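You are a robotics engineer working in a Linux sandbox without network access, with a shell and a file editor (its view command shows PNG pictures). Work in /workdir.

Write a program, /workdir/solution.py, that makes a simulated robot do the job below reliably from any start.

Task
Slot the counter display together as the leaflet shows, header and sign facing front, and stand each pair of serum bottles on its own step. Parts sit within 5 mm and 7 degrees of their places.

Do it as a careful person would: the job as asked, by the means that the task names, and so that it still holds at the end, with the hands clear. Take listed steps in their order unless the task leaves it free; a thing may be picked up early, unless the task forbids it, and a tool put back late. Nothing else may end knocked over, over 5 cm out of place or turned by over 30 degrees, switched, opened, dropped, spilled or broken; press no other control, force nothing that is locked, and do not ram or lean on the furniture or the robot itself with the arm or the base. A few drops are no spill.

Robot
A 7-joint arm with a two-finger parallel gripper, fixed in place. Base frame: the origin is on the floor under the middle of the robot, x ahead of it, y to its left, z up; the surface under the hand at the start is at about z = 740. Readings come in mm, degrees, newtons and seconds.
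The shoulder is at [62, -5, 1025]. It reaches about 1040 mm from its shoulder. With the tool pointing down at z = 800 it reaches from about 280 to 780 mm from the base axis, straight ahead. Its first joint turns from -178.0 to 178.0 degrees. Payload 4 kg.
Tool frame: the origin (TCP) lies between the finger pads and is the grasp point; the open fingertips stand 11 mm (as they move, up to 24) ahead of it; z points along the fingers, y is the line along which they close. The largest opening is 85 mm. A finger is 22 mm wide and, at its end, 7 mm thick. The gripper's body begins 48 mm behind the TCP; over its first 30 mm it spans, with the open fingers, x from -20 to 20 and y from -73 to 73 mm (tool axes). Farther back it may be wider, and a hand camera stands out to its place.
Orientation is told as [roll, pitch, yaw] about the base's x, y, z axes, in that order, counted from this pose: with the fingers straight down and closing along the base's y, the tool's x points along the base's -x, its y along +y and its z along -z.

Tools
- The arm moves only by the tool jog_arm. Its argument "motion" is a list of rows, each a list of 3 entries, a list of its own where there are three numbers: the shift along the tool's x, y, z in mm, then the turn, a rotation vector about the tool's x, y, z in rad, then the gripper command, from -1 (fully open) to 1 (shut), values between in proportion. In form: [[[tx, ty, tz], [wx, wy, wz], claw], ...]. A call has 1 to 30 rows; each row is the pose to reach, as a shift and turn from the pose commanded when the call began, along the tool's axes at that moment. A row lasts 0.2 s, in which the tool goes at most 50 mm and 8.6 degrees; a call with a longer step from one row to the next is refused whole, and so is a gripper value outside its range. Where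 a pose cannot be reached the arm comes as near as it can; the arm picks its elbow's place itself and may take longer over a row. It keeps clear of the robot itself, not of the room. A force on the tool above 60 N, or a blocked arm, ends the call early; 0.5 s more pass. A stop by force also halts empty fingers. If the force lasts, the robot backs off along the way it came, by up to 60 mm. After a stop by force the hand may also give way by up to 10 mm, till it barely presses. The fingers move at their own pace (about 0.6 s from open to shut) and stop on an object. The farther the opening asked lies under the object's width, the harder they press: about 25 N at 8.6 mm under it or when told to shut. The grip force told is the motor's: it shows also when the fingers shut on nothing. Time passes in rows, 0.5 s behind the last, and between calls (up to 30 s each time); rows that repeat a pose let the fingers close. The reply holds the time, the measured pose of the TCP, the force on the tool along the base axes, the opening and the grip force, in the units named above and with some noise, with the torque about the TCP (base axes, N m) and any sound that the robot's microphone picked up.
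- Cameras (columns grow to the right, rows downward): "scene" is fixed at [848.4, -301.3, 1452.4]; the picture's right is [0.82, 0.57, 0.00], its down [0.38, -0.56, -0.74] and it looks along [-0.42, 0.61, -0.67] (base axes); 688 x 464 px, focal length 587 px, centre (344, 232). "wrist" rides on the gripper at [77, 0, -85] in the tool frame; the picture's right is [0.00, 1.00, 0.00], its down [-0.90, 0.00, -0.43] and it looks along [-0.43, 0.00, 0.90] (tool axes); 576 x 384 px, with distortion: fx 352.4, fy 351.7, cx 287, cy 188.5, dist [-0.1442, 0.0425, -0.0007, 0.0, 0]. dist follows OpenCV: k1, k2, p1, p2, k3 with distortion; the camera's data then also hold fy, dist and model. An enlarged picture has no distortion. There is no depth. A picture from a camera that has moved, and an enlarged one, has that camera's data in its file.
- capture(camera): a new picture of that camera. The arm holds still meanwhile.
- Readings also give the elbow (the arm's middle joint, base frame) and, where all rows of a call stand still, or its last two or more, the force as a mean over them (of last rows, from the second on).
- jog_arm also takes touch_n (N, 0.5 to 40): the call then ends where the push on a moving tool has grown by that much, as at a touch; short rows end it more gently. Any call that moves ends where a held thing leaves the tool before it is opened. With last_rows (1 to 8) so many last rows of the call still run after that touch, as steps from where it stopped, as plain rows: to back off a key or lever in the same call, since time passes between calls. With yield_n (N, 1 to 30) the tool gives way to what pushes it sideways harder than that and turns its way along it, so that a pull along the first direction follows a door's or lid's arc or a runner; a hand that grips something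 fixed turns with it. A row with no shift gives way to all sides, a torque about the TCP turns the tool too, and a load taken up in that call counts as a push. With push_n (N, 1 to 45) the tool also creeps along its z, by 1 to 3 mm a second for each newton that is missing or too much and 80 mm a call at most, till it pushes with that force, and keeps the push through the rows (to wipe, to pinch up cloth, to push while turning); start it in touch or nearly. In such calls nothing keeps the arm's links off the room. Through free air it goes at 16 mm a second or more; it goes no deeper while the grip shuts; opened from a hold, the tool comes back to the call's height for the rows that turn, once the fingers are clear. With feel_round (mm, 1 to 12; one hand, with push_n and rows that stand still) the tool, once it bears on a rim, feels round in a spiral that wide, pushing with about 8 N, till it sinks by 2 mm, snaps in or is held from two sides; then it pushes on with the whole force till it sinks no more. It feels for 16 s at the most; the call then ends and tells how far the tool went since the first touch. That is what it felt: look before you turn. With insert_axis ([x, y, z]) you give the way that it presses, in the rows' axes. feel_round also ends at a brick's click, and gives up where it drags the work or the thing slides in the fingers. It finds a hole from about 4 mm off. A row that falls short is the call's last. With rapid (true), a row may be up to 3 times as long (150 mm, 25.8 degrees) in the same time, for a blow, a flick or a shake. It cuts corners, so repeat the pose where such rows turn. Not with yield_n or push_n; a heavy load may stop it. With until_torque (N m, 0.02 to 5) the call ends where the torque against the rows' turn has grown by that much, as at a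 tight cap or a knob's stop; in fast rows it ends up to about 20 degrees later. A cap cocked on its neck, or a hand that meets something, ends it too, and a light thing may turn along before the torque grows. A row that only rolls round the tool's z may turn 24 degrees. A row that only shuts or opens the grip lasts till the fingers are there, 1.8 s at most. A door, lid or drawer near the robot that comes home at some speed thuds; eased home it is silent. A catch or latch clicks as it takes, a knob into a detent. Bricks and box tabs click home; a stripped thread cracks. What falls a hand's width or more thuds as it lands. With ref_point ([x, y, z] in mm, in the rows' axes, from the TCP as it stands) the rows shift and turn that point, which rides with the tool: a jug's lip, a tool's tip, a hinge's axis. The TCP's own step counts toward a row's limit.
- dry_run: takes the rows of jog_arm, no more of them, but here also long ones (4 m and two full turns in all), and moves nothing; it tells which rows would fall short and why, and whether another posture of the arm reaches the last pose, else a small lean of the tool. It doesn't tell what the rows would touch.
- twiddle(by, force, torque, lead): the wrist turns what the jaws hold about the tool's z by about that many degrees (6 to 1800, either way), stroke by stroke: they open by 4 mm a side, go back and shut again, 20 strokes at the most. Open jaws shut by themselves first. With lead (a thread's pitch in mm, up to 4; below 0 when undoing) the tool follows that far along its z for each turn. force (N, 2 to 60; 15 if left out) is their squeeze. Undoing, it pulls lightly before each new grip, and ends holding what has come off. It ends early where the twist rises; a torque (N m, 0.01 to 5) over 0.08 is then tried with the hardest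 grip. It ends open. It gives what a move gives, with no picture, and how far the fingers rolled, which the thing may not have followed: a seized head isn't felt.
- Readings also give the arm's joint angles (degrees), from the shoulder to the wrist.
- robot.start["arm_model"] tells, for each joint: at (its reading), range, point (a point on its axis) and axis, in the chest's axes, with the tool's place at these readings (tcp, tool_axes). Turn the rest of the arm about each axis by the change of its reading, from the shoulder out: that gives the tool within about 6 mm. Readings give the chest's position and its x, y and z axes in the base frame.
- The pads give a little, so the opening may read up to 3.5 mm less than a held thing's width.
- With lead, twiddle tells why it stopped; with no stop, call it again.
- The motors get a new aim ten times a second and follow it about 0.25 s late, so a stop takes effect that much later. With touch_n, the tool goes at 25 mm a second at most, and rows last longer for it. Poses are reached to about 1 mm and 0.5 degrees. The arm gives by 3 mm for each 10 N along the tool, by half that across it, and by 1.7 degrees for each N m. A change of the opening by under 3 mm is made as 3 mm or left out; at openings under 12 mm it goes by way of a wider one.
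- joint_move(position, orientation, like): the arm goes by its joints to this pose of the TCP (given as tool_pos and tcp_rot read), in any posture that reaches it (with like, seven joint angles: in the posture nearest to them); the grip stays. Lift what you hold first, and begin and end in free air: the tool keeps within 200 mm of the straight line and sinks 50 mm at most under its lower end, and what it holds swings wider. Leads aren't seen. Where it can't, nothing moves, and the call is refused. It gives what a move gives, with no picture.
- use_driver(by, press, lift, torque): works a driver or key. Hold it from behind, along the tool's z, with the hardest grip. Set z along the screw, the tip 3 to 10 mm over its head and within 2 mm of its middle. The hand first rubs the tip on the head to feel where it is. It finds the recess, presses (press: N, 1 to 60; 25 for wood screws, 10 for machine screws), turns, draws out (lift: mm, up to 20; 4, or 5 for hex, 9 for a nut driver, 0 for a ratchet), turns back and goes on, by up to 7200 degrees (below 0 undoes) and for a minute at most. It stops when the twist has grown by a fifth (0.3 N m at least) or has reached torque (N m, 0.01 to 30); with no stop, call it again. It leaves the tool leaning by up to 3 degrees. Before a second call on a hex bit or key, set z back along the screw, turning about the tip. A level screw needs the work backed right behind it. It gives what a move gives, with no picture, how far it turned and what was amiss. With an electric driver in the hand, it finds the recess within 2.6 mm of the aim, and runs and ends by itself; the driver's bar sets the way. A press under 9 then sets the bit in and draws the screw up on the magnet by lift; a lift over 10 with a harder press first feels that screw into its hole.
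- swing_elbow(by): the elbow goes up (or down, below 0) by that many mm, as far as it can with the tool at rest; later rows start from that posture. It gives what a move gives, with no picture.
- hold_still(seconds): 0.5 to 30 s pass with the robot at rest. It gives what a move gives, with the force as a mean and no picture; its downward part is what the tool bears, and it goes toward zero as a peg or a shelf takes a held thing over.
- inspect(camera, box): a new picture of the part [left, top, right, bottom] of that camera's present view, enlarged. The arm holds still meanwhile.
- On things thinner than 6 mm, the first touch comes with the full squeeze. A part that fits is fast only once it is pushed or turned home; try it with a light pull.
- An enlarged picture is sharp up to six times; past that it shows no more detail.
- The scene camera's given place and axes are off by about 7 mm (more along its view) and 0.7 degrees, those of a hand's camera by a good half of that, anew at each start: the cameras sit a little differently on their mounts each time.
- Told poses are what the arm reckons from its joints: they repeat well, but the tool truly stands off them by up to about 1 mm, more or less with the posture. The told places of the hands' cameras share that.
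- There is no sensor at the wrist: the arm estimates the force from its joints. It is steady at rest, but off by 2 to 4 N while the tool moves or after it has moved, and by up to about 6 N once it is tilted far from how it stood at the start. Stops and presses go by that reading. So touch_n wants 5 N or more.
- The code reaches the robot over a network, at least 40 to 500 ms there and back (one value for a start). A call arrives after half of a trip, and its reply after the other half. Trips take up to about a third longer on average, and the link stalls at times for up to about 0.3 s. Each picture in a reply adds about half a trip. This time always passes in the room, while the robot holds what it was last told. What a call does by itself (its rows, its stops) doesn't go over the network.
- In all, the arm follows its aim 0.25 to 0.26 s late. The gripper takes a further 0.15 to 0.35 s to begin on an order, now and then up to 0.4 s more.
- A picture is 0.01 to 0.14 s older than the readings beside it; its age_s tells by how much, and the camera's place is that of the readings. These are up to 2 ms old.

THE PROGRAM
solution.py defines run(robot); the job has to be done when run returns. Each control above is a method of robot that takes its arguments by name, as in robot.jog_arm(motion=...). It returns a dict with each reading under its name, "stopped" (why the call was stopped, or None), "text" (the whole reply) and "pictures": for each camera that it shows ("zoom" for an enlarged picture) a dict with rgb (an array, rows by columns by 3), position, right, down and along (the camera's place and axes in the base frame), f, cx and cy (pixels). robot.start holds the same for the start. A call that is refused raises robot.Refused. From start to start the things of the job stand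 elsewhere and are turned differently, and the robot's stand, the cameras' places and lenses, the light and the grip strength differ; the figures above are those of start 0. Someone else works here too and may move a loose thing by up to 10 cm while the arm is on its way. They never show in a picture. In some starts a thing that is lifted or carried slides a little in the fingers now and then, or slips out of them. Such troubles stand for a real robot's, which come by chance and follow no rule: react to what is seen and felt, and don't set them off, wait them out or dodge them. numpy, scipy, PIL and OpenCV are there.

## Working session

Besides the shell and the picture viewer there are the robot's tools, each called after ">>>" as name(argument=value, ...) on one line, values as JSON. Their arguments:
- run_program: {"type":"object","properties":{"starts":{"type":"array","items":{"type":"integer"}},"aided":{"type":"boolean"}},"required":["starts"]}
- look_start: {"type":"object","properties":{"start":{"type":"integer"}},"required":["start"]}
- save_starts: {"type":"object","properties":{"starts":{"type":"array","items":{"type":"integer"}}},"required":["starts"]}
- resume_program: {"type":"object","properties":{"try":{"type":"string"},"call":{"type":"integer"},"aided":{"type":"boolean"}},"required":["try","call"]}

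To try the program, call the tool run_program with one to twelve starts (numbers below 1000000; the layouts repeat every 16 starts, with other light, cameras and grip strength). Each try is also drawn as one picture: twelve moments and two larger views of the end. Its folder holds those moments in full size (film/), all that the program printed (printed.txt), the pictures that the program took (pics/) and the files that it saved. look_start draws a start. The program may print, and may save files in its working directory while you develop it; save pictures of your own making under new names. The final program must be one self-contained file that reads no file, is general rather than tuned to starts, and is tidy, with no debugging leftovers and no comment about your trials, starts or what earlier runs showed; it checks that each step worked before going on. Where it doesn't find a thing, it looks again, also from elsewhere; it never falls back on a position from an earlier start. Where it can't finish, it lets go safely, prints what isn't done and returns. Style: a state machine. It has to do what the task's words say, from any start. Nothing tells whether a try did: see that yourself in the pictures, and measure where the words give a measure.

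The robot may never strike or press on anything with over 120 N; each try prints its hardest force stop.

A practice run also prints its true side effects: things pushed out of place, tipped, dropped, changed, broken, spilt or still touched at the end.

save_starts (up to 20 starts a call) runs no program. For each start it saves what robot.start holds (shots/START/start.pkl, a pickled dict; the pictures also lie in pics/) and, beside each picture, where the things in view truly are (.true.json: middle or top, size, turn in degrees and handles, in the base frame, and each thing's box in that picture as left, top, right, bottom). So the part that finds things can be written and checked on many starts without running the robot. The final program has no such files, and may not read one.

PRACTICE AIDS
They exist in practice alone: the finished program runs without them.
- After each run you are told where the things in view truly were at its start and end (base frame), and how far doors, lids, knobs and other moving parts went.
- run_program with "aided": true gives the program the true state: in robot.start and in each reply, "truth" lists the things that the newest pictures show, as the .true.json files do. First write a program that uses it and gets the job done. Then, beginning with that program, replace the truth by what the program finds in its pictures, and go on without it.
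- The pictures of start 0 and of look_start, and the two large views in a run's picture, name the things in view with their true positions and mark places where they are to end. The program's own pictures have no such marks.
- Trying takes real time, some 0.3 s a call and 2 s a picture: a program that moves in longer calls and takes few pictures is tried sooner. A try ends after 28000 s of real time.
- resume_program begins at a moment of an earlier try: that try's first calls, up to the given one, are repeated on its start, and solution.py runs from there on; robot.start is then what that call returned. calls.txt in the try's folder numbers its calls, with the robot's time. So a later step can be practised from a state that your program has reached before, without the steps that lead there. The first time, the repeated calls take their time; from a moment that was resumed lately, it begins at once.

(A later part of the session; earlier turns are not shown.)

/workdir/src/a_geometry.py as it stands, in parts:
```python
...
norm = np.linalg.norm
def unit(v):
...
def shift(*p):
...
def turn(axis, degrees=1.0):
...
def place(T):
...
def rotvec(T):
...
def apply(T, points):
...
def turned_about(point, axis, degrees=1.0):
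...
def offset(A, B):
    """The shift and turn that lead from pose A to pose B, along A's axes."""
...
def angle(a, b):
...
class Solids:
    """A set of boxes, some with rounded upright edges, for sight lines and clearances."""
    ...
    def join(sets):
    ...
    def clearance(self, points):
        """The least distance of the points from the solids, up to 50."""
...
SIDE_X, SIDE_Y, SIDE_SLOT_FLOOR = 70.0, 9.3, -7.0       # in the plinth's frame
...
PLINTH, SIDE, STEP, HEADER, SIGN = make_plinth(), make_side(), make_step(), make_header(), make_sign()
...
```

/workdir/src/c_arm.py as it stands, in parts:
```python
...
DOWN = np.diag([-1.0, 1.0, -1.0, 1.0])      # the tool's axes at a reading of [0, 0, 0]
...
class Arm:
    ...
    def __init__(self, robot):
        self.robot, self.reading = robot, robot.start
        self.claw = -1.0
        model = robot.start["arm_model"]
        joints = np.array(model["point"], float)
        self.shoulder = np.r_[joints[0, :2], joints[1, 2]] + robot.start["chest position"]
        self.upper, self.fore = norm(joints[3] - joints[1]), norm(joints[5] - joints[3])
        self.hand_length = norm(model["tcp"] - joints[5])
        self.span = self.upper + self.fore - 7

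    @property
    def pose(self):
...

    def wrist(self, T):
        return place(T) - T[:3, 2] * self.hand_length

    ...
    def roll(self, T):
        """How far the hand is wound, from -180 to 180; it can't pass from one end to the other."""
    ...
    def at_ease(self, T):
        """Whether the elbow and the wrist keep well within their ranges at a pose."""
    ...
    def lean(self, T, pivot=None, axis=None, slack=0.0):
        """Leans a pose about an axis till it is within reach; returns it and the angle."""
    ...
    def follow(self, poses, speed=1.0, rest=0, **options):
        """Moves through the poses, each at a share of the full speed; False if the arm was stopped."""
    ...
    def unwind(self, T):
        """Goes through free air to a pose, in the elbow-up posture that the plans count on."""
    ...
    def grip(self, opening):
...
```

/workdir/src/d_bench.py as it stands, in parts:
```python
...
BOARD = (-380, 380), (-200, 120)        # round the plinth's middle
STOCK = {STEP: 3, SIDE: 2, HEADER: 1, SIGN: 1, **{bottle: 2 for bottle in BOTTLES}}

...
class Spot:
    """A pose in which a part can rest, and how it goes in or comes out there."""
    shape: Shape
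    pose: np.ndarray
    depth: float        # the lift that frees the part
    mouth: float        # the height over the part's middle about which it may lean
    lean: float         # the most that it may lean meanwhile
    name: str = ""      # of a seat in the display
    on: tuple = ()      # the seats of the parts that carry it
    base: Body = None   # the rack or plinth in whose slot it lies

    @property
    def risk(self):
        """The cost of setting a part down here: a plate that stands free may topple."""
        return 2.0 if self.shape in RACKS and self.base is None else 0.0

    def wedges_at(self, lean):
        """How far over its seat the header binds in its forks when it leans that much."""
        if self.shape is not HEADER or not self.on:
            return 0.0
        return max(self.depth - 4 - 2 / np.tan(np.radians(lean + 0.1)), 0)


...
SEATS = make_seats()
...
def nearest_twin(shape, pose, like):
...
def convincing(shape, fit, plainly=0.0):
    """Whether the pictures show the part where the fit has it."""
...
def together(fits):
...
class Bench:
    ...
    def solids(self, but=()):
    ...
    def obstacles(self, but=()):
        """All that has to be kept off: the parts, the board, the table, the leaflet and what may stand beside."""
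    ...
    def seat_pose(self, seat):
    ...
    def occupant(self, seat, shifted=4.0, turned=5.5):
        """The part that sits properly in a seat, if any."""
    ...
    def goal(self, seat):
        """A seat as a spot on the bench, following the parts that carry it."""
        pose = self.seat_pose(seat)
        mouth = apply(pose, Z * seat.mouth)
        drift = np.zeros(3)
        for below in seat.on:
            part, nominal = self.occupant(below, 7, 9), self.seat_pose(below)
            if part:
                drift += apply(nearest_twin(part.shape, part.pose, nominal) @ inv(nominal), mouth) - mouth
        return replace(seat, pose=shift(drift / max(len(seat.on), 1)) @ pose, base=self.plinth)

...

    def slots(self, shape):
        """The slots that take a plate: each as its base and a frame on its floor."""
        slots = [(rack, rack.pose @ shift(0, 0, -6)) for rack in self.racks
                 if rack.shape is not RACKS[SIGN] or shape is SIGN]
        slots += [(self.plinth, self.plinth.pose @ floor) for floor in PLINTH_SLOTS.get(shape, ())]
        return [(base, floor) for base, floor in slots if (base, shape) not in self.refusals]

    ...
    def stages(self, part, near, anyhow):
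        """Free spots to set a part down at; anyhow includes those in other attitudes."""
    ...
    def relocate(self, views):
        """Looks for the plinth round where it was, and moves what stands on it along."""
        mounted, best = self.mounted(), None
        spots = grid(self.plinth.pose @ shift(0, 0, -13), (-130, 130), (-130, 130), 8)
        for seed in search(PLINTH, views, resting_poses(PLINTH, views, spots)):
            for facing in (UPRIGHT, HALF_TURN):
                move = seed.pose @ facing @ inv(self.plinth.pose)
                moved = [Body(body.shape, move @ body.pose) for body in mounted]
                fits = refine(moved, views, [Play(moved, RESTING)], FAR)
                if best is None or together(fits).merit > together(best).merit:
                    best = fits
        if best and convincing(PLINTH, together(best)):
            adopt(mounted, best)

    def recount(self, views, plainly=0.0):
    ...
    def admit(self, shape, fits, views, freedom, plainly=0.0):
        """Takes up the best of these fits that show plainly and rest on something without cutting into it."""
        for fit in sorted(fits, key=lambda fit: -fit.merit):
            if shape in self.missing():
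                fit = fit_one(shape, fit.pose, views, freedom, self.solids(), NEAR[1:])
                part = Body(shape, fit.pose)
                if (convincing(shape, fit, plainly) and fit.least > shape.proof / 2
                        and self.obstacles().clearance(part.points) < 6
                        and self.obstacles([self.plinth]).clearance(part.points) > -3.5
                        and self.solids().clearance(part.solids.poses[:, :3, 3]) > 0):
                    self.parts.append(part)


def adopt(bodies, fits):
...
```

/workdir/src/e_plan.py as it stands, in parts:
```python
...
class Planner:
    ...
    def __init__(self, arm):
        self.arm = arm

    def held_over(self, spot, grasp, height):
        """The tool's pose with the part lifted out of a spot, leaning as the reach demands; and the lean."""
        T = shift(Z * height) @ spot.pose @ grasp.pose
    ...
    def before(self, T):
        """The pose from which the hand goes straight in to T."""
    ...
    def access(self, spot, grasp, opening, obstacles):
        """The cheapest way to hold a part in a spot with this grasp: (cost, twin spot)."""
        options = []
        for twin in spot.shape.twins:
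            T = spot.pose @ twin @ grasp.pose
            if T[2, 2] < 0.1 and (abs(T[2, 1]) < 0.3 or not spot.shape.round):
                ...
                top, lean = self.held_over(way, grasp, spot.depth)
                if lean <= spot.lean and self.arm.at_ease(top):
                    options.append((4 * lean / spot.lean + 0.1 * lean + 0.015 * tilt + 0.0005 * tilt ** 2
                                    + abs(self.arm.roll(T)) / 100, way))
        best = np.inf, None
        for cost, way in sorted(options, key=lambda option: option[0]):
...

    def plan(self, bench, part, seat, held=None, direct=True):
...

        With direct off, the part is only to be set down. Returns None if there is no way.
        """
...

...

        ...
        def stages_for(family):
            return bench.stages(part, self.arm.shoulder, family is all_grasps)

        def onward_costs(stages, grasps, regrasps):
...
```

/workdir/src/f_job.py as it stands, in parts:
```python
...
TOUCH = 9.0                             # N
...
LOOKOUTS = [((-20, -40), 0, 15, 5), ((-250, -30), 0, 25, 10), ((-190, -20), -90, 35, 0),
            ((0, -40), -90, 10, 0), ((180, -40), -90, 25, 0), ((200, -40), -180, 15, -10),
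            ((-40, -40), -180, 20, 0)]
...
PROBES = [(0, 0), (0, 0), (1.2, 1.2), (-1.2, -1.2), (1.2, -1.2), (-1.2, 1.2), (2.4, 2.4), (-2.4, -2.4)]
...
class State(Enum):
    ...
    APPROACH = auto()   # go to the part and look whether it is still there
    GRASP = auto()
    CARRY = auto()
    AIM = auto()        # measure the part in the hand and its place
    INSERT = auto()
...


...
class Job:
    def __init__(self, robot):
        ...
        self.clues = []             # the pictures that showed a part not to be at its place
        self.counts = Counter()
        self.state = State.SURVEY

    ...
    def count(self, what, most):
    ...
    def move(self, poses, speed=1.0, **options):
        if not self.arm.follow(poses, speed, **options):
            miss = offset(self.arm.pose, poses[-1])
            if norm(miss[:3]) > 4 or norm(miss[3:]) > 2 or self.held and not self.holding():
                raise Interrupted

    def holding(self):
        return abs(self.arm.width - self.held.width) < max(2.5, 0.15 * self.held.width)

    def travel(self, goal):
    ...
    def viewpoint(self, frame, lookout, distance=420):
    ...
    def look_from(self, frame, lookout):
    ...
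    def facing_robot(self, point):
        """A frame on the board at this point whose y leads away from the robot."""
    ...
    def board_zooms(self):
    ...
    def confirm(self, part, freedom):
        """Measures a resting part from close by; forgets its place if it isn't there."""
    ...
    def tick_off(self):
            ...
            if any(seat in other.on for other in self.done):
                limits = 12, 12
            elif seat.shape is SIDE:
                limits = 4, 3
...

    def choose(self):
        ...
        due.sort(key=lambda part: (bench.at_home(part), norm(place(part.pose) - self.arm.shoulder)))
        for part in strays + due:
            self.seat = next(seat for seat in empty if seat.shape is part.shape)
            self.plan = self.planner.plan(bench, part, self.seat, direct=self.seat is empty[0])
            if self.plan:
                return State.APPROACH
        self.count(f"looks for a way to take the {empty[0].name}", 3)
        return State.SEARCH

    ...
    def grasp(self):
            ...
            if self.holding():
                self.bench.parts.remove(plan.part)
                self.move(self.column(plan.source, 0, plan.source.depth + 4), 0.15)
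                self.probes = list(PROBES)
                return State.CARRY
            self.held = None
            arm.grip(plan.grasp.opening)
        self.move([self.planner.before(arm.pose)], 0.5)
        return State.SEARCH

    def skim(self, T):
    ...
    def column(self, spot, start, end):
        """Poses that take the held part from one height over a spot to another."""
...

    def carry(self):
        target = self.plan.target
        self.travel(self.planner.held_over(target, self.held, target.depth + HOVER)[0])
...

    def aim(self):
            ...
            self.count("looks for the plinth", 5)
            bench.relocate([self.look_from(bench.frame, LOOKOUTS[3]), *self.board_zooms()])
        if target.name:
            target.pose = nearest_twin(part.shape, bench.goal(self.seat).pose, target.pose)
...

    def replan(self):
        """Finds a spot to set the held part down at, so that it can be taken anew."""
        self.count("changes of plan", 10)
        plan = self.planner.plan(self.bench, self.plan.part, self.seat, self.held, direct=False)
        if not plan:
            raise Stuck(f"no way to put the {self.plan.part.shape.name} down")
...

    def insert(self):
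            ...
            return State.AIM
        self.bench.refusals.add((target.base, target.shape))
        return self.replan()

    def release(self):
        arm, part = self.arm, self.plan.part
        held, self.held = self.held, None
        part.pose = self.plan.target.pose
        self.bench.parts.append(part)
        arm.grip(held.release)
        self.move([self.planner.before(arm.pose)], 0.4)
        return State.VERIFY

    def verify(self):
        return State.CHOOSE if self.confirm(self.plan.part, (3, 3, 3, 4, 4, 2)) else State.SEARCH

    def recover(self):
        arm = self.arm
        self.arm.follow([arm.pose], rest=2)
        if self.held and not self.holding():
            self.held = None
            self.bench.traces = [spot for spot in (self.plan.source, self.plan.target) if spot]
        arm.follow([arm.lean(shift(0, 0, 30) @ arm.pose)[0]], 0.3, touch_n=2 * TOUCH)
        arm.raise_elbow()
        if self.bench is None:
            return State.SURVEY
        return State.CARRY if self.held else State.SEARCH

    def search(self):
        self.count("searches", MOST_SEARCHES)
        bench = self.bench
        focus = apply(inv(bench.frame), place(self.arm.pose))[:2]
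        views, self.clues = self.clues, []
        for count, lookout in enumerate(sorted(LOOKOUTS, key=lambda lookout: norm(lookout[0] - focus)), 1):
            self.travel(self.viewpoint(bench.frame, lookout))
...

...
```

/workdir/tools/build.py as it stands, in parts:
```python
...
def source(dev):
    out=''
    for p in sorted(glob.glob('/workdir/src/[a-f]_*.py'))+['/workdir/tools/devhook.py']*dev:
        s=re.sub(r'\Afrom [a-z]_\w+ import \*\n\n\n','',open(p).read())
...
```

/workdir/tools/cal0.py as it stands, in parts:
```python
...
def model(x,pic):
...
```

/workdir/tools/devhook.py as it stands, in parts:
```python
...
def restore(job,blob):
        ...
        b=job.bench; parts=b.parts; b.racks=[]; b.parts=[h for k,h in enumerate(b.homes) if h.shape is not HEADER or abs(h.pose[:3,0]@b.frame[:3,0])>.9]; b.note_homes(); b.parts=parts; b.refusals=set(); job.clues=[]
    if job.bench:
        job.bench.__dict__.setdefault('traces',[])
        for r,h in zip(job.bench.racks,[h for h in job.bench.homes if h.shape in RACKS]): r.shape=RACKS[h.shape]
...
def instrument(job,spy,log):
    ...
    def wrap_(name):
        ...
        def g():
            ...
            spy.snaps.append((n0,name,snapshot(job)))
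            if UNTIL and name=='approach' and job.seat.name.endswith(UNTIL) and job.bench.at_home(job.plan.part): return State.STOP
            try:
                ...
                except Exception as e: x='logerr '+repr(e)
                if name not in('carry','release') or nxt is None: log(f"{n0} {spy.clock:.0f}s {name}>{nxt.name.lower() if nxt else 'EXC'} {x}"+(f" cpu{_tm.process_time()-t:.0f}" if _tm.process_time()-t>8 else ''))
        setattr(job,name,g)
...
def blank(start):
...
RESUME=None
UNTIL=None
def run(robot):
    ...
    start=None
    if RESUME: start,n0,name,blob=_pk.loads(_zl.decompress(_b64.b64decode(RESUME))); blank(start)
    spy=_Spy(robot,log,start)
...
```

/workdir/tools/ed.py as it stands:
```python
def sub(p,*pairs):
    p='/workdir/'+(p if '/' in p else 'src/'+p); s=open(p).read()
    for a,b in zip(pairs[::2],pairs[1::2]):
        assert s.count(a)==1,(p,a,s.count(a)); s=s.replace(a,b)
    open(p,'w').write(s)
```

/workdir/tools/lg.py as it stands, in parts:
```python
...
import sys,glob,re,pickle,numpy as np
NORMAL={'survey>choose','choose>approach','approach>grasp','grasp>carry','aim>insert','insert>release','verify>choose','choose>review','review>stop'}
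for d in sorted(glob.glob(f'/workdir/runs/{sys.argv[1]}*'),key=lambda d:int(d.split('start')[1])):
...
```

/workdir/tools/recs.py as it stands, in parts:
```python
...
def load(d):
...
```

```bash
cd /workdir && PYTHONPATH=tools python - <<'E'
from ed import sub
sub('d_bench.py',
"                        and self.obstacles([self.plinth]).clearance(part.points) > -3.5\n",
"                        and self.obstacles([self.plinth]).clearance(part.points) > (-9.5 if shape.round else -3.5)\n",
"part, nominal = self.occupant(below, 7, 9), self.seat_pose(below)","part, nominal = self.occupant(below, *LOOSELY), self.seat_pose(below)",
"STOCK = {STEP: 3","LOOSELY = 12, 10                        # how far off a part may be that is still in its seat\nSTOCK = {STEP: 3",
"""    def slots(self, shape):
""","""    def unhooking(self, part):
        \"\"\"The turns that bring a step level when it hangs aslant on another part by its upper notch.\"\"\"
        tilt = angle(part.pose[:3, 2], Z)
        if part.shape is not STEP or not 7 < tilt < 70:
            return []
        notch = apply(part.pose, (SIDE_X * np.sign(part.pose[2, 0]), 0, -6))
        if self.solids([part]).clearance(notch[None]) > 3:
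            return []
        axis = unit(np.cross(part.pose[:3, 2], Z))
        return [turned_about(notch, axis, degrees) for degrees in np.linspace(0, tilt, 8)[1:]]

    def slots(self, shape):
""",
"""        \"\"\"Looks for the plinth round where it was, and moves what stands on it along.\"\"\"""",
"""        \"\"\"Looks for the plinth round where it was and moves what stands on it along; True if found.\"\"\"""",
"""        if best and convincing(PLINTH, together(best)):
            adopt(mounted, best)
""","""        found = best is not None and convincing(PLINTH, together(best))
        if found:
            adopt(mounted, best)
        return found
""")
sub('c_arm.py',
"""        self.span = self.upper + self.fore - 7
""","""        self.span = self.upper + self.fore - 7
        self.ranges = np.array(model["range"], float)
""",
"""    def wrist(self, T):
""","""    @property
    def strained(self):
        \"\"\"Whether a joint stands at an end of its range.\"\"\"
        return np.abs(self.ranges.T - self.reading["joint angles"]).min() < 3

    def wrist(self, T):
""")
sub('e_plan.py',
"""        self.arm = arm

    def held_over""","""        self.arm = arm
        self.mishaps = []       # poses that the tool failed to reach or to grasp at

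    def held_over""",
"""                if lean <= spot.lean and self.arm.at_ease(top):
                    options.append((4 * lean / spot.lean + 0.1 * lean + 0.015 * tilt + 0.0005 * tilt ** 2
                                    + abs(self.arm.roll(T)) / 100, way))
""","""                cramped = norm((self.arm.wrist(top) - self.arm.shoulder)[:2]) < 0.39 * self.arm.span
                if lean <= spot.lean and self.arm.at_ease(top) and not cramped:
                    failures = sum(norm(place(T) - place(pose)) < 80 and norm(offset(T, pose)[3:]) < 18
                                   for pose in self.mishaps)
                    options.append((4 * lean / spot.lean + 0.1 * lean + 0.015 * tilt + 0.0005 * tilt ** 2
                                    + abs(self.arm.roll(T)) / 100 + 1.5 * failures ** 2, way))
""",
"""        With direct off, the part is only to be set down. Returns None if there is no way.""",
"""        With direct off, the part is only to be set down out of the way. Returns None if that can't be done.""",
"""            return bench.stages(part, self.arm.shoulder, family is all_grasps)
""","""            return [stage for stage in bench.stages(part, self.arm.shoulder, family is all_grasps)
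                    if direct or held or norm(place(stage.pose) - place(part.pose)) > 100]
""")
sub('f_job.py',
"""        self.counts = Counter()
""","""        self.in_doubt = False       # whether the display may not be as it is thought to be
        self.counts = Counter()
""",
"""            miss = offset(self.arm.pose, poses[-1])
            if norm(miss[:3]) > 4 or norm(miss[3:]) > 2 or self.held and not self.holding():
                raise Interrupted
""","""            miss = offset(self.arm.pose, poses[-1])
            if self.held and not self.holding():
                raise Interrupted
            if norm(miss[:3]) > 4 or norm(miss[3:]) > 2:
                self.planner.mishaps.append(poses[-1])
                raise Interrupted
""",
"                limits = 12, 12\n","                limits = LOOSELY\n",
"""        for part in strays + due:
            self.seat = next(seat for seat in empty if seat.shape is part.shape)
            self.plan = self.planner.plan(bench, part, self.seat, direct=self.seat is empty[0])
            if self.plan:
                return State.APPROACH
""","""        wanted = Solids.join(part.solids for part in strays + due)
        beside = [part for part in loose if part not in strays + due and wanted.clearance(part.points) < 45]
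        beside.sort(key=lambda part: wanted.clearance(part.points))
        for part in strays + due + beside:
            seats = [seat for seat in empty if seat.shape is part.shape]
            own = [seat for seat in seats if bench.occupant(seat, *LOOSELY) is part
                   and all(bench.occupant(below, *LOOSELY) for below in seat.on)]
            self.seat = (own + seats)[0]
            self.plan = self.planner.plan(bench, part, self.seat, direct=self.seat in (empty[0], *own))
            if self.plan:
                return State.APPROACH
""",
"""                self.bench.parts.remove(plan.part)
                self.move(self.column(plan.source, 0, plan.source.depth + 4), 0.15)
                self.probes = list(PROBES)
                return State.CARRY
            self.held = None
            arm.grip(plan.grasp.opening)
        self.move([self.planner.before(arm.pose)], 0.5)
        return State.SEARCH
""","""                return State.LIFT
            self.held = None
            arm.grip(plan.grasp.opening)
        self.planner.mishaps.append(T)
        self.move([self.planner.before(arm.pose)], 0.5)
        return State.SEARCH
""",
"    GRASP = auto()\n","    GRASP = auto()\n    LIFT = auto()\n",
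"""    def carry(self):
""","""    def lift(self):
        spot, turns = self.plan.source, self.bench.unhooking(self.plan.part)
        self.bench.parts.remove(self.plan.part)
        self.probes = list(PROBES)
        if turns:
            self.move([self.arm.lean(T @ self.arm.pose)[0] for T in turns], 0.15)
            spot = replace(spot, pose=turns[-1] @ spot.pose, depth=25)
        self.move(self.column(spot, 0, spot.depth + 4), 0.15)
        return State.CARRY

    def carry(self):
""",
"""            bench.relocate([self.look_from(bench.frame, LOOKOUTS[3]), *self.board_zooms()])
""","""            if not bench.relocate([self.look_from(bench.frame, LOOKOUTS[3]), *self.board_zooms()]):
                self.in_doubt = True
                return self.replan()
""",
"""    def replan(self):
        \"\"\"Finds a spot to set the held part down at, so that it can be taken anew.\"\"\"
        self.count("changes of plan", 10)
        plan = self.planner.plan(self.bench, self.plan.part, self.seat, self.held, direct=False)
""","""    def replan(self, direct=False):
        \"\"\"Finds a spot to set the held part down at, so that it can be taken anew; with direct, or its seat.\"\"\"
        self.count("changes of plan", 16)
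        plan = self.planner.plan(self.bench, self.plan.part, self.seat, self.held, direct)
""",
"""        self.bench.refusals.add((target.base, target.shape))
        return self.replan()

    def release(self):
        arm, part = self.arm, self.plan.part
""","""        self.bench.refusals.add((target.base, target.shape))
        self.in_doubt = True
        return self.replan()

    def straighten(self):
        \"\"\"Pushes leaning sides upright with the part that has just been set on them.\"\"\"
        bench, target = self.bench, self.plan.target
        across = bench.plinth.pose[:3, 0]
        back = across * (across @ (place(bench.seat_pose(self.seat)) - place(target.pose)))
        if norm(back) > 2.5:
            self.arm.follow([shift(back) @ self.arm.pose], 0.05, touch_n=TOUCH)
            target.pose = shift(back) @ target.pose
            for seat in SEATS:
                part = bench.occupant(seat, *LOOSELY)
                if part:
                    part.pose = nearest_twin(part.shape, bench.seat_pose(seat), part.pose)

    def release(self):
        arm, part = self.arm, self.plan.part
        if self.plan.target.on and not part.shape.round:
            self.straighten()
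""",
"""        return State.CHOOSE if self.confirm(self.plan.part, (3, 3, 3, 4, 4, 2)) else State.SEARCH
""","""        there = self.confirm(self.plan.part, (3, 3, 3, 4, 4, 2))
        return State.CHOOSE if there and not self.in_doubt else State.SEARCH
""",
"""        arm = self.arm
        self.arm.follow([arm.pose], rest=2)
""","""        arm = self.arm
        arm.follow([arm.pose], rest=2)
        strained = arm.strained
""",
"""        if self.bench is None:
            return State.SURVEY
        return State.CARRY if self.held else State.SEARCH
""","""        if self.bench is None:
            return State.SURVEY
        if strained:
            aloft = self.bench.level + 380
            arm.follow([arm.lean(shift(0, 0, aloft - place(arm.pose)[2]) @ arm.pose)[0]], 0.5)
            frame = self.facing_robot(place(self.bench.frame))
            arm.unwind(shift(*(arm.shoulder + frame[:3, 1] * 450)[:2], aloft) @ turn(rotvec(frame)) @ turn(Z, -90) @ DOWN)
        return self.replan(direct=bool(self.plan.target.name)) if self.held else State.SEARCH
""",
"        views, self.clues = self.clues, []\n","        views, self.clues, self.in_doubt = self.clues, [], False\n")
sub('tools/devhook.py',"    if job.bench:\n","    job.__dict__.setdefault('in_doubt',False)\n    if job.bench:\n",
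"if name not in('carry','release') or nxt is None:","if name not in('carry','release','lift') or nxt is None:")
sub('tools/lg.py',"'grasp>carry',","'grasp>carry','grasp>lift',")
E
grep -n "recover" -A22 src/f_job.py | sed -n '/def recover/,$p' | head -24
```

```text
376:    def recover(self):
377-        arm = self.arm
378-        arm.follow([arm.pose], rest=2)
379-        strained = arm.strained
380-        if self.held and not self.holding():
381-            self.held = None
382-            self.bench.traces = [spot for spot in (self.plan.source, self.plan.target) if spot]
383-        arm.follow([arm.lean(shift(0, 0, 30) @ arm.pose)[0]], 0.3, touch_n=2 * TOUCH)
384-        arm.raise_elbow()
385-        if self.bench is None:
386-            return State.SURVEY
387-        if strained:
388-            aloft = self.bench.level + 380
389-            arm.follow([arm.lean(shift(0, 0, aloft - place(arm.pose)[2]) @ arm.pose)[0]], 0.5)
390-            frame = self.facing_robot(place(self.bench.frame))
391-            arm.unwind(shift(*(arm.shoulder + frame[:3, 1] * 450)[:2], aloft) @ turn(rotvec(frame)) @ turn(Z, -90) @ DOWN)
392-        return self.replan(direct=bool(self.plan.target.name)) if self.held else State.SEARCH
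393-
394-    def search(self):
395-        self.count("searches", MOST_SEARCHES)
396-        bench = self.bench
397-        focus = apply(inv(bench.frame), place(self.arm.pose))[:2]
398-        views, self.clues, self.in_doubt = self.clues, [], False
```

```bash
cd /workdir && PYTHONPATH=tools python - <<'E'
from ed import sub
sub('f_job.py',
"""            aloft = self.bench.level + 380
            arm.follow([arm.lean(shift(0, 0, aloft - place(arm.pose)[2]) @ arm.pose)[0]], 0.5)
            frame = self.facing_robot(place(self.bench.frame))
            arm.unwind(shift(*(arm.shoulder + frame[:3, 1] * 450)[:2], aloft) @ turn(rotvec(frame)) @ turn(Z, -90) @ DOWN)
""","""            aloft = self.viewpoint(self.bench.frame, LOOKOUTS[3], 500)
            arm.follow([arm.lean(shift(Z * (place(aloft) - place(arm.pose))) @ arm.pose)[0]], 0.5)
            arm.unwind(aloft)
""")
sub('tools/devhook.py',"if RESUME: start,n0,name,blob=_pk.loads(_zl.decompress(_b64.b64decode(RESUME))); blank(start)",
"if RESUME: start,n0,name,blob,_=min(_pk.loads(_zl.decompress(_b64.b64decode(RESUME))),key=lambda c:norm(np.array(c[4])-robot.start['tool_pos'])); blank(start)")
open('/workdir/tools/build.py','w').write('''"""build.py [dev] [RUN:CALL[:STATE] ...]: dev adds the hook; RUN:CALL embeds snapshots for resume_program."""
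import sys,re,glob,pickle,zlib,base64,os
def source(dev):
    out=''
    for p in sorted(glob.glob('/workdir/src/[a-f]_*.py'))+['/workdir/tools/devhook.py']*dev:
        s=re.sub(r'\\Afrom [a-z]_\\w+ import \\*\\n\\n\\n','',open(p).read())
        out+=(s if not out else '\\n\\n'+s)
    return out
if __name__=='__main__':
    out=source(len(sys.argv)>1); cases=[]
    for a in sys.argv[2:]:
        run,call,*st=a.split(':'); d=f'/workdir/runs/{run}'; rec=pickle.load(open(d+'/calls.pkl','rb'))
        s=[s for s in pickle.load(open(d+'/snaps.pkl','rb')) if s[0]==int(call)][0]
        pos=[c[2]['tool_pos'] for c in rec[:s[0]+1] if c[2] and 'tool_pos' in c[2]][-1]
        cases.append((rec[0][2],s[0],st[0] if st else s[1],s[2],pos))
    if cases: out=out.replace('RESUME=None','RESUME=%r'%base64.b64encode(zlib.compress(pickle.dumps(cases))))
    if os.environ.get('UNTIL'): out=out.replace('UNTIL=None','UNTIL=%r'%os.environ['UNTIL'])
    if os.environ.get('DROP'): out=out.replace('DROP=None','DROP=%s'%os.environ['DROP'])
    open('/workdir/solution.py','w').write(out)
''')
sub('tools/devhook.py',"job.seat.name.endswith(UNTIL)","job.seat.name.endswith(tuple(UNTIL.split(',')))")
E
UNTIL="header,sign" python tools/build.py dev 020_start1:132 020_start3:375 020_start5:375 020_start8:133 020_start13:230
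```

```text
(no output)
```

>>> resume_program(try="020_start1", call=132, aided=true)

```text
start 1: the program ran to its end; ended at 496 s after 95 calls; force stops 0; side effects: none; picture: runs/021_start1/film.png
truly, at the start (base frame, mm): display side middle [383.0, 397.0, 824.0], turned -45.0 degrees; display side middle [341.0, 440.0, 824.0], turned -45.0 degrees; display step middle [783.0, 217.0, 763.0], turned -45.0 degrees; serum bottle middle [499.0, 185.0, 782.0], turned -29.0 degrees; serum bottle middle [367.0, 291.0, 782.0], turned 71.0 degrees; display step middle [726.0, 161.0, 763.0], turned -45.0 degrees; serum bottle middle [581.0, 86.0, 782.0], turned 30.0 degrees; serum bottle middle [458.0, 209.0, 782.0], turned -45.0 degrees; display step middle [670.0, 104.0, 763.0], turned -45.0 degrees; serum bottle middle [417.0, 250.0, 782.0], turned -70.0 degrees; serum bottle middle [540.0, 127.0, 782.0], turned 5.0 degrees; display header middle [433.0, 574.0, 800.0], turned -45.0 degrees; display sign middle [277.0, 511.0, 769.0], turned -45.0 degrees
truly, at the end (base frame, mm): display side middle [613.0, 304.0, 830.0], turned -45.0 degrees; display side middle [515.0, 403.0, 830.0], turned -45.0 degrees; display step middle [596.0, 386.0, 867.0], turned 135.0 degrees; serum bottle middle [499.0, 185.0, 782.0], turned -29.0 degrees; serum bottle middle [367.0, 291.0, 782.0], turned 71.0 degrees; display step middle [558.0, 347.0, 837.0], turned -45.0 degrees; serum bottle middle [581.0, 86.0, 782.0], turned 30.0 degrees; serum bottle middle [458.0, 209.0, 782.0], turned -45.0 degrees; display step middle [520.0, 311.0, 807.0], turned -45.0 degrees; serum bottle middle [417.0, 250.0, 782.0], turned -70.0 degrees; serum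 bottle middle [540.0, 127.0, 782.0], turned 5.0 degrees; display header middle [433.0, 574.0, 800.0], turned -45.0 degrees; display sign middle [277.0, 511.0, 769.0], turned -45.0 degrees; display plinth middle [557.0, 347.0, 761.0], turned -45.0 degrees; display work board middle [528.0, 316.0, 750.0], turned -45.0 degrees; display leaflet middle [659.0, 599.0, 873.0], turned -41.0 degrees
Not done: header, left purple bottle, right purple bottle, left yellow bottle, right yellow bottle, left pink bottle, right pink bottle, sign
```

>>> resume_program(try="020_start8", call=133, aided=true)

```text
start 8: the program ran to its end; ended at 450 s after 71 calls; force stops 0; side effects: none; picture: runs/022_start8/film.png
truly, at the start (base frame, mm): display side middle [383.0, 468.0, 824.0], turned -45.0 degrees; display side middle [341.0, 511.0, 824.0], turned -45.0 degrees; display step middle [783.0, 288.0, 763.0], turned -45.0 degrees; serum bottle middle [499.0, 239.0, 782.0], turned -20.0 degrees; serum bottle middle [376.0, 362.0, 782.0], turned -95.0 degrees; display step middle [726.0, 231.0, 763.0], turned -45.0 degrees; serum bottle middle [581.0, 157.0, 782.0], turned 30.0 degrees; serum bottle middle [458.0, 280.0, 782.0], turned -45.0 degrees; display step middle [670.0, 175.0, 763.0], turned -45.0 degrees; serum bottle middle [417.0, 321.0, 782.0], turned -70.0 degrees; serum bottle middle [540.0, 198.0, 782.0], turned 5.0 degrees; display header middle [433.0, 645.0, 800.0], turned -45.0 degrees; display sign middle [277.0, 581.0, 769.0], turned -45.0 degrees
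truly, at the end (base frame, mm): display side middle [615.0, 376.0, 830.0], turned -45.0 degrees; display side middle [516.0, 475.0, 830.0], turned -45.0 degrees; display step middle [597.0, 457.0, 867.0], turned -45.0 degrees; serum bottle middle [499.0, 239.0, 782.0], turned -20.0 degrees; serum bottle middle [376.0, 362.0, 782.0], turned -95.0 degrees; display step middle [559.0, 419.0, 837.0], turned -45.0 degrees; serum bottle middle [581.0, 157.0, 782.0], turned 30.0 degrees; serum bottle middle [458.0, 280.0, 782.0], turned -45.0 degrees; display step middle [522.0, 382.0, 807.0], turned -45.0 degrees; serum bottle middle [417.0, 321.0, 782.0], turned -70.0 degrees; serum bottle middle [540.0, 198.0, 782.0], turned 5.0 degrees; display header middle [433.0, 645.0, 800.0], turned -45.0 degrees; display sign middle [277.0, 581.0, 769.0], turned -45.0 degrees; display plinth middle [559.0, 418.0, 761.0], turned -45.0 degrees; display work board middle [528.0, 387.0, 750.0], turned -45.0 degrees; display leaflet middle [734.0, 629.0, 873.0], turned -47.0 degrees
Not done: header, left purple bottle, right purple bottle, left yellow bottle, right yellow bottle, left pink bottle, right pink bottle, sign
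```

>>> resume_program(try="020_start3", call=375, aided=true)

```text
start 3: the program ran to its end; ended at 934 s after 194 calls; force stops 0; side effects: cd purple0 is still touched; picture: runs/023_start3/film.png
truly, at the start (base frame, mm): display side middle [277.0, 574.0, 824.0], turned -45.0 degrees; display side middle [235.0, 617.0, 824.0], turned -45.0 degrees; display step middle [677.0, 394.0, 763.0], turned -45.0 degrees; serum bottle middle [393.0, 345.0, 782.0], turned -20.0 degrees; serum bottle middle [252.0, 500.0, 782.0], turned -98.0 degrees; display step middle [620.0, 337.0, 763.0], turned -45.0 degrees; serum bottle middle [475.0, 263.0, 782.0], turned 30.0 degrees; serum bottle middle [358.0, 399.0, 782.0], turned 75.0 degrees; display step middle [564.0, 281.0, 763.0], turned -45.0 degrees; serum bottle middle [311.0, 427.0, 782.0], turned -70.0 degrees; serum bottle middle [434.0, 304.0, 782.0], turned 5.0 degrees; display header middle [327.0, 751.0, 800.0], turned -45.0 degrees; display sign middle [171.0, 687.0, 769.0], turned -45.0 degrees; display work board middle [422.0, 493.0, 750.0], turned -45.0 degrees; display plinth middle [451.0, 522.0, 761.0], turned -45.0 degrees
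truly, at the end (base frame, mm): display side middle [506.0, 477.0, 830.0], turned -45.0 degrees; display side middle [406.0, 575.0, 830.0], turned -44.0 degrees; display step middle [487.0, 558.0, 867.0], turned 136.0 degrees; serum bottle middle [392.0, 344.0, 782.0], turned -20.0 degrees; serum bottle middle [251.0, 498.0, 782.0], turned -98.0 degrees; display step middle [449.0, 520.0, 837.0], turned 135.0 degrees; serum bottle middle [496.0, 227.0, 761.0], turned 32.0 degrees; serum bottle middle [572.0, 139.0, 782.0], turned 30.0 degrees; display step middle [413.0, 482.0, 807.0], turned 135.0 degrees; serum bottle middle [71.0, 99.0, 153.0], turned -3.0 degrees; serum bottle middle [463.0, 580.0, 910.0], turned 161.0 degrees; display header middle [511.0, 582.0, 913.0], turned -45.0 degrees; display sign middle [169.0, 685.0, 769.0], turned -45.0 degrees; display plinth middle [450.0, 520.0, 761.0], turned -44.0 degrees; display work board middle [421.0, 491.0, 750.0], turned -45.0 degrees
Stopped: too many looks for a way to take the right purple bottle
Not done: right purple bottle, left yellow bottle, right yellow bottle, left pink bottle, right pink bottle, sign
```

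>>> resume_program(try="020_start5", call=375, aided=true)

```text
start 5: the program ran to its end; ended at 880 s after 141 calls; force stops 0; side effects: cd pink1 on the floor; picture: runs/024_start5/film.png
truly, at the start (base frame, mm): display side middle [313.0, 468.0, 824.0], turned -45.0 degrees; display side middle [270.0, 511.0, 824.0], turned -45.0 degrees; display step middle [712.0, 288.0, 763.0], turned -45.0 degrees; serum bottle middle [429.0, 239.0, 782.0], turned -20.0 degrees; serum bottle middle [305.0, 362.0, 782.0], turned -95.0 degrees; display step middle [655.0, 231.0, 763.0], turned -45.0 degrees; serum bottle middle [491.0, 149.0, 782.0], turned 39.0 degrees; serum bottle middle [387.0, 280.0, 782.0], turned -45.0 degrees; display step middle [590.0, 201.0, 763.0], turned 137.0 degrees; serum bottle middle [346.0, 321.0, 782.0], turned -70.0 degrees; serum bottle middle [470.0, 198.0, 782.0], turned 5.0 degrees; display header middle [362.0, 645.0, 800.0], turned -45.0 degrees; display sign middle [206.0, 581.0, 769.0], turned -45.0 degrees; display work board middle [457.0, 387.0, 750.0], turned -45.0 degrees; display plinth middle [486.0, 416.0, 761.0], turned -45.0 degrees
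truly, at the end (base frame, mm): display side middle [546.0, 373.0, 830.0], turned -45.0 degrees; display side middle [447.0, 472.0, 830.0], turned -45.0 degrees; display step middle [528.0, 454.0, 867.0], turned -45.0 degrees; serum bottle middle [431.0, 401.0, 850.0], turned 0.0 degrees; display step middle [491.0, 416.0, 837.0], turned -45.0 degrees; serum bottle middle [514.0, 394.0, 880.0], turned 69.0 degrees; serum bottle middle [468.0, 439.0, 880.0], turned -42.0 degrees; display step middle [454.0, 379.0, 807.0], turned 135.0 degrees; serum bottle middle [506.0, 477.0, 910.0], turned -70.0 degrees; serum bottle middle [551.0, 432.0, 910.0], turned 21.0 degrees; display header middle [552.0, 479.0, 912.0], turned -45.0 degrees; display sign middle [207.0, 581.0, 769.0], turned -45.0 degrees; display plinth middle [489.0, 416.0, 761.0], turned -45.0 degrees; display work board middle [458.0, 387.0, 750.0], turned -45.0 degrees
Stopped: too many looks for a way to take the right pink bottle
Not done: right pink bottle, sign
```

```bash
cd /workdir; ls; ls src tools; wc -l src/*; python tools/lg.py 023 40; python tools/lg.py 024 40
```

```text
pics
runs
shots
solution.py
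src
src_v1
start0
tools
view
src:
a_geometry.py
b_vision.py
c_arm.py
d_bench.py
e_plan.py
f_job.py

tools:
aided.py
anom.py
base.py
bench_hand.py
build.py
cal0.py
col.py
collect.py
dev.py
devhook.py
ed.py
lg.py
log.txt
mont.py
plantest.py
r1.py
recs.py
rp.py
setup2.py
t1.py
tab.py
vt.py
wristtest.py
x0.npy
   420 src/a_geometry.py
   410 src/b_vision.py
   200 src/c_arm.py
   404 src/d_bench.py
   238 src/e_plan.py
   435 src/f_job.py
  2107 total
== 023_start3 layout 3 933s Stopped: too many looks for a way to take the right purple bottle
Not done: right purple bottle, left yellow bottle, right yellow bottle, left pink bottle, right pink bottle, sign
                375 639s search>choose missing [] yell(238.6 -175.9 14.5)t90 purp(26.0 -188.8 13.4)t90 err(-0.5 -1.8 -0.7) tilt 0/0
   left yellow  384 639s choose>approach left yellow bottle cost 2.1 to '' lean 0.0 0.0 tilt 0 0 w26 at(355.0 -185.0 34.0)t0 cpu9
   right purple 422 706s aim>carry slip(-0.3 -0.1 -1.0 0.2 -10.9 0.7) fit 265/0.92 err(1.8 -1.7 -0.7) tilt 11/1 | base fit 2821/0.85 err(1.0 -1.0 -0.2) tilt 0/0
   right purple 425 710s aim>carry slip(-2.4 0.2 -0.3 -0.1 10.6 -0.2) fit 279/0.91 err(1.8 -2.1 -0.7) tilt 11/11 | base fit 2943/0.85 err(1.3 -1.0 -0.2) tilt 0/0
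   right purple 428 713s aim>carry slip(2.9 -0.5 0.7 0.1 -11.8 0.2) fit 267/0.86 err(1.8 -2.0 -1.0) tilt 12/0 | base fit 2737/0.85 err(0.9 -1.2 -0.0) tilt 0/0
   right purple 431 717s aim>carry slip(-2.9 0.0 -0.7 -0.0 11.0 0.0) fit 293/0.92 err(2.3 -2.4 -0.7) tilt 11/13 | base fit 2935/0.85 err(1.4 -1.0 -0.3) tilt 0/0
   right purple 434 720s aim>carry slip(0.6 0.4 2.7 -0.1 -9.8 -0.2) fit 273/0.83 err(1.1 -1.2 -3.0) tilt 10/2 | base fit 2774/0.87 err(1.3 -1.0 -0.2) tilt 0/0
   right purple 437 723s aim>carry slip(-1.1 0.2 -2.5 -0.1 11.8 -0.1) fit 270/0.89 err(2.1 -1.7 0.6) tilt 12/11 | base fit 2859/0.86 err(1.3 -0.9 -0.2) tilt 0/0
   right purple 440 726s aim>carry slip(2.6 0.1 1.5 0.1 -13.6 0.6) fit 267/0.86 err(1.5 -1.6 -1.8) tilt 13/0 | base fit 2762/0.87 err(1.2 -0.9 0.1) tilt 0/0
   right purple 443 730s aim>carry slip(-3.6 -0.4 -0.6 -0.0 13.6 -0.1) fit 272/0.91 err(2.5 -1.7 -0.7) tilt 14/15 | base fit 2951/0.85 err(1.5 -1.0 -0.3) tilt 0/0
   right purple 446 733s aim>carry slip(2.8 -0.2 1.3 0.0 -11.9 0.0) fit 255/0.80 err(1.4 -2.2 -1.8) tilt 12/2 | base fit 2783/0.87 err(1.2 -1.0 -0.0) tilt 0/0
   right purple 449 737s aim>carry slip(-1.6 -0.4 -3.1 -0.0 7.9 -0.2) fit 286/0.75 err(3.6 -4.0 -0.4) tilt 8/13 | base fit 2944/0.86 err(1.4 -1.1 -0.1) tilt 0/0
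   right purple 452 739s aim>carry slip(-0.8 1.0 2.2 -0.4 6.0 -0.7) fit 255/0.89 err(2.0 -1.6 -0.1) tilt 6/5 | base fit 2775/0.86 err(0.9 -0.9 -0.2) tilt 0/0
   right purple 455 742s aim>carry slip(0.2 -0.4 -0.5 0.1 -6.0 0.2) fit 259/0.89 err(2.6 -2.5 -0.4) tilt 6/1 | base fit 2766/0.87 err(1.0 -1.0 -0.1) tilt 0/0
   right purple 458 744s aim>carry slip(-0.0 0.3 0.4 -0.1 6.0 -0.3) fit 257/0.91 err(2.1 -1.5 0.5) tilt 6/5 | base fit 2759/0.88 err(1.2 -0.8 -0.2) tilt 0/0
   right purple 461 746s aim>carry slip(1.7 -0.3 -3.0 -0.0 -4.4 -0.1) fit 270/0.83 err(3.8 -4.0 1.9) tilt 4/1 | base fit 2813/0.86 err(1.1 -1.0 0.1) tilt 0/0
   right purple 464 748s aim>carry slip(-1.4 0.1 2.4 -0.0 4.5 -0.1) fit 261/0.94 err(2.2 -2.3 1.5) tilt 5/4 | base fit 2768/0.86 err(1.2 -1.0 -0.0) tilt 0/0
   right purple 467 750s aim>carry slip(4.2 -0.1 -5.4 0.1 -4.5 0.4) fit 279/0.74 err(5.2 -5.5 5.7) tilt 5/1 | base fit 2736/0.86 err(1.2 -1.2 -0.1) tilt 0/0
   right purple 470 752s aim>carry slip(-3.5 -0.2 6.9 -0.0 -7.0 -0.2) fit 262/0.84 err(1.6 -1.8 -0.8) tilt 7/4 | base fit 2786/0.86 err(1.2 -1.3 0.0) tilt 0/0
   right purple 473 755s aim>carry slip(-1.7 0.5 -1.6 -0.1 11.4 -0.0) fit 258/0.88 err(2.5 -2.6 0.5) tilt 11/10 | base fit 2859/0.85 err(1.3 -0.8 -0.1) tilt 0/0
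   right purple 476 758s aim>carry slip(1.8 0.0 -2.5 -0.0 -4.3 -0.0) fit 267/0.83 err(3.4 -4.0 2.5) tilt 4/1 | base fit 2777/0.86 err(1.1 -0.8 -0.0) tilt 0/0
   right purple 479 760s aim>carry slip(-4.3 -0.5 8.3 0.0 -8.4 -0.1) fit 267/0.79 err(0.1 -0.4 -6.4) tilt 8/4 | base fit 2741/0.85 err(1.3 -1.1 -0.4) tilt 0/0
   right purple    ! 491 None ['heard: thud'] F [-2.6, 0.3, 0.4] w 37.2
   right purple 491 771s verify>search misfit(-0.2 -1.2 1.5) 0.0 fit 444/0.12 err(66.2 0.4 0.2) tilt 0/0
   right purple 493 806s search>choose missing ['purple bottle'] yell(238.8 -176.0 13.9)t90 yell(355.2 -185.5 34.3)t1 err(-0.5 -1.8 -0.5) tilt 0/0 cpu21
   right purple 512 806s choose>search 
   right purple 512 851s search>choose missing ['purple bottle'] yell(239.0 -175.9 14.1)t90 yell(355.4 -185.3 34.3)t1 err(-0.4 -1.8 -0.5) tilt 0/0 cpu18
   right purple 531 851s choose>search 
   right purple 531 892s search>choose missing ['purple bottle'] yell(238.8 -175.8 14.3)t90 yell(355.2 -185.0 34.1)t1 err(-0.4 -1.8 -0.5) tilt 0/0 cpu18
   right purple 550 892s choose>search 
   right purple 550 933s search>choose missing ['purple bottle'] yell(238.9 -176.0 14.3)t90 yell(355.4 -185.1 34.2)t1 err(-0.4 -1.9 -0.4) tilt 0/0 cpu17
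   right purple 569 933s choose>EXC 
== 024_start5 layout 5 880s Stopped: too many looks for a way to take the right pink bottle
Not done: right pink bottle, sign
                375 561s search>choose missing [] pink(-112.3 -127.7 13.3)t90 err(2.1 0.0 -0.0) tilt 0/0
   left pink bo 384 561s choose>approach left pink bottle cost 6.8 to '' lean 0.0 0.0 tilt 13 80 w26 at(-5.0 -185.0 34.0)t0
   left pink bo 396 604s carry>EXC 
   left pink bo 398 619s recover>carry 
   left pink bo 402 636s carry>EXC 
   left pink bo    ! 408 stopped in row 9: the held thing left the tool; the commanded pose is  ['heard: thud'] F [-1.8, 1.2, 0.6] w 0.0
   left pink bo    ! 409 None ['heard: thud, thud, thud'] F [1.0, 0.0, -1.6] w 0.0
   left pink bo 404 650s recover>carry 
   left pink bo 409 668s carry>EXC 
   left pink bo 411 682s recover>search 
   left pink bo 416 716s search>choose missing ['pink bottle']  err(1.7 -0.0 -0.4) tilt 0/0 cpu19
   left pink bo 459 756s choose>search 
   left pink bo 459 794s search>choose missing ['pink bottle']  err(1.8 -0.1 -0.3) tilt 0/0 cpu19
   left pink bo 478 794s choose>search 
   left pink bo 478 837s search>choose missing ['pink bottle']  err(1.7 -0.1 -0.2) tilt 0/0 cpu18
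   left pink bo 497 837s choose>search 
   left pink bo 497 880s search>choose missing ['pink bottle']  err(1.7 0.1 -0.1) tilt 0/0 cpu19
   left pink bo 516 880s choose>EXC 
```

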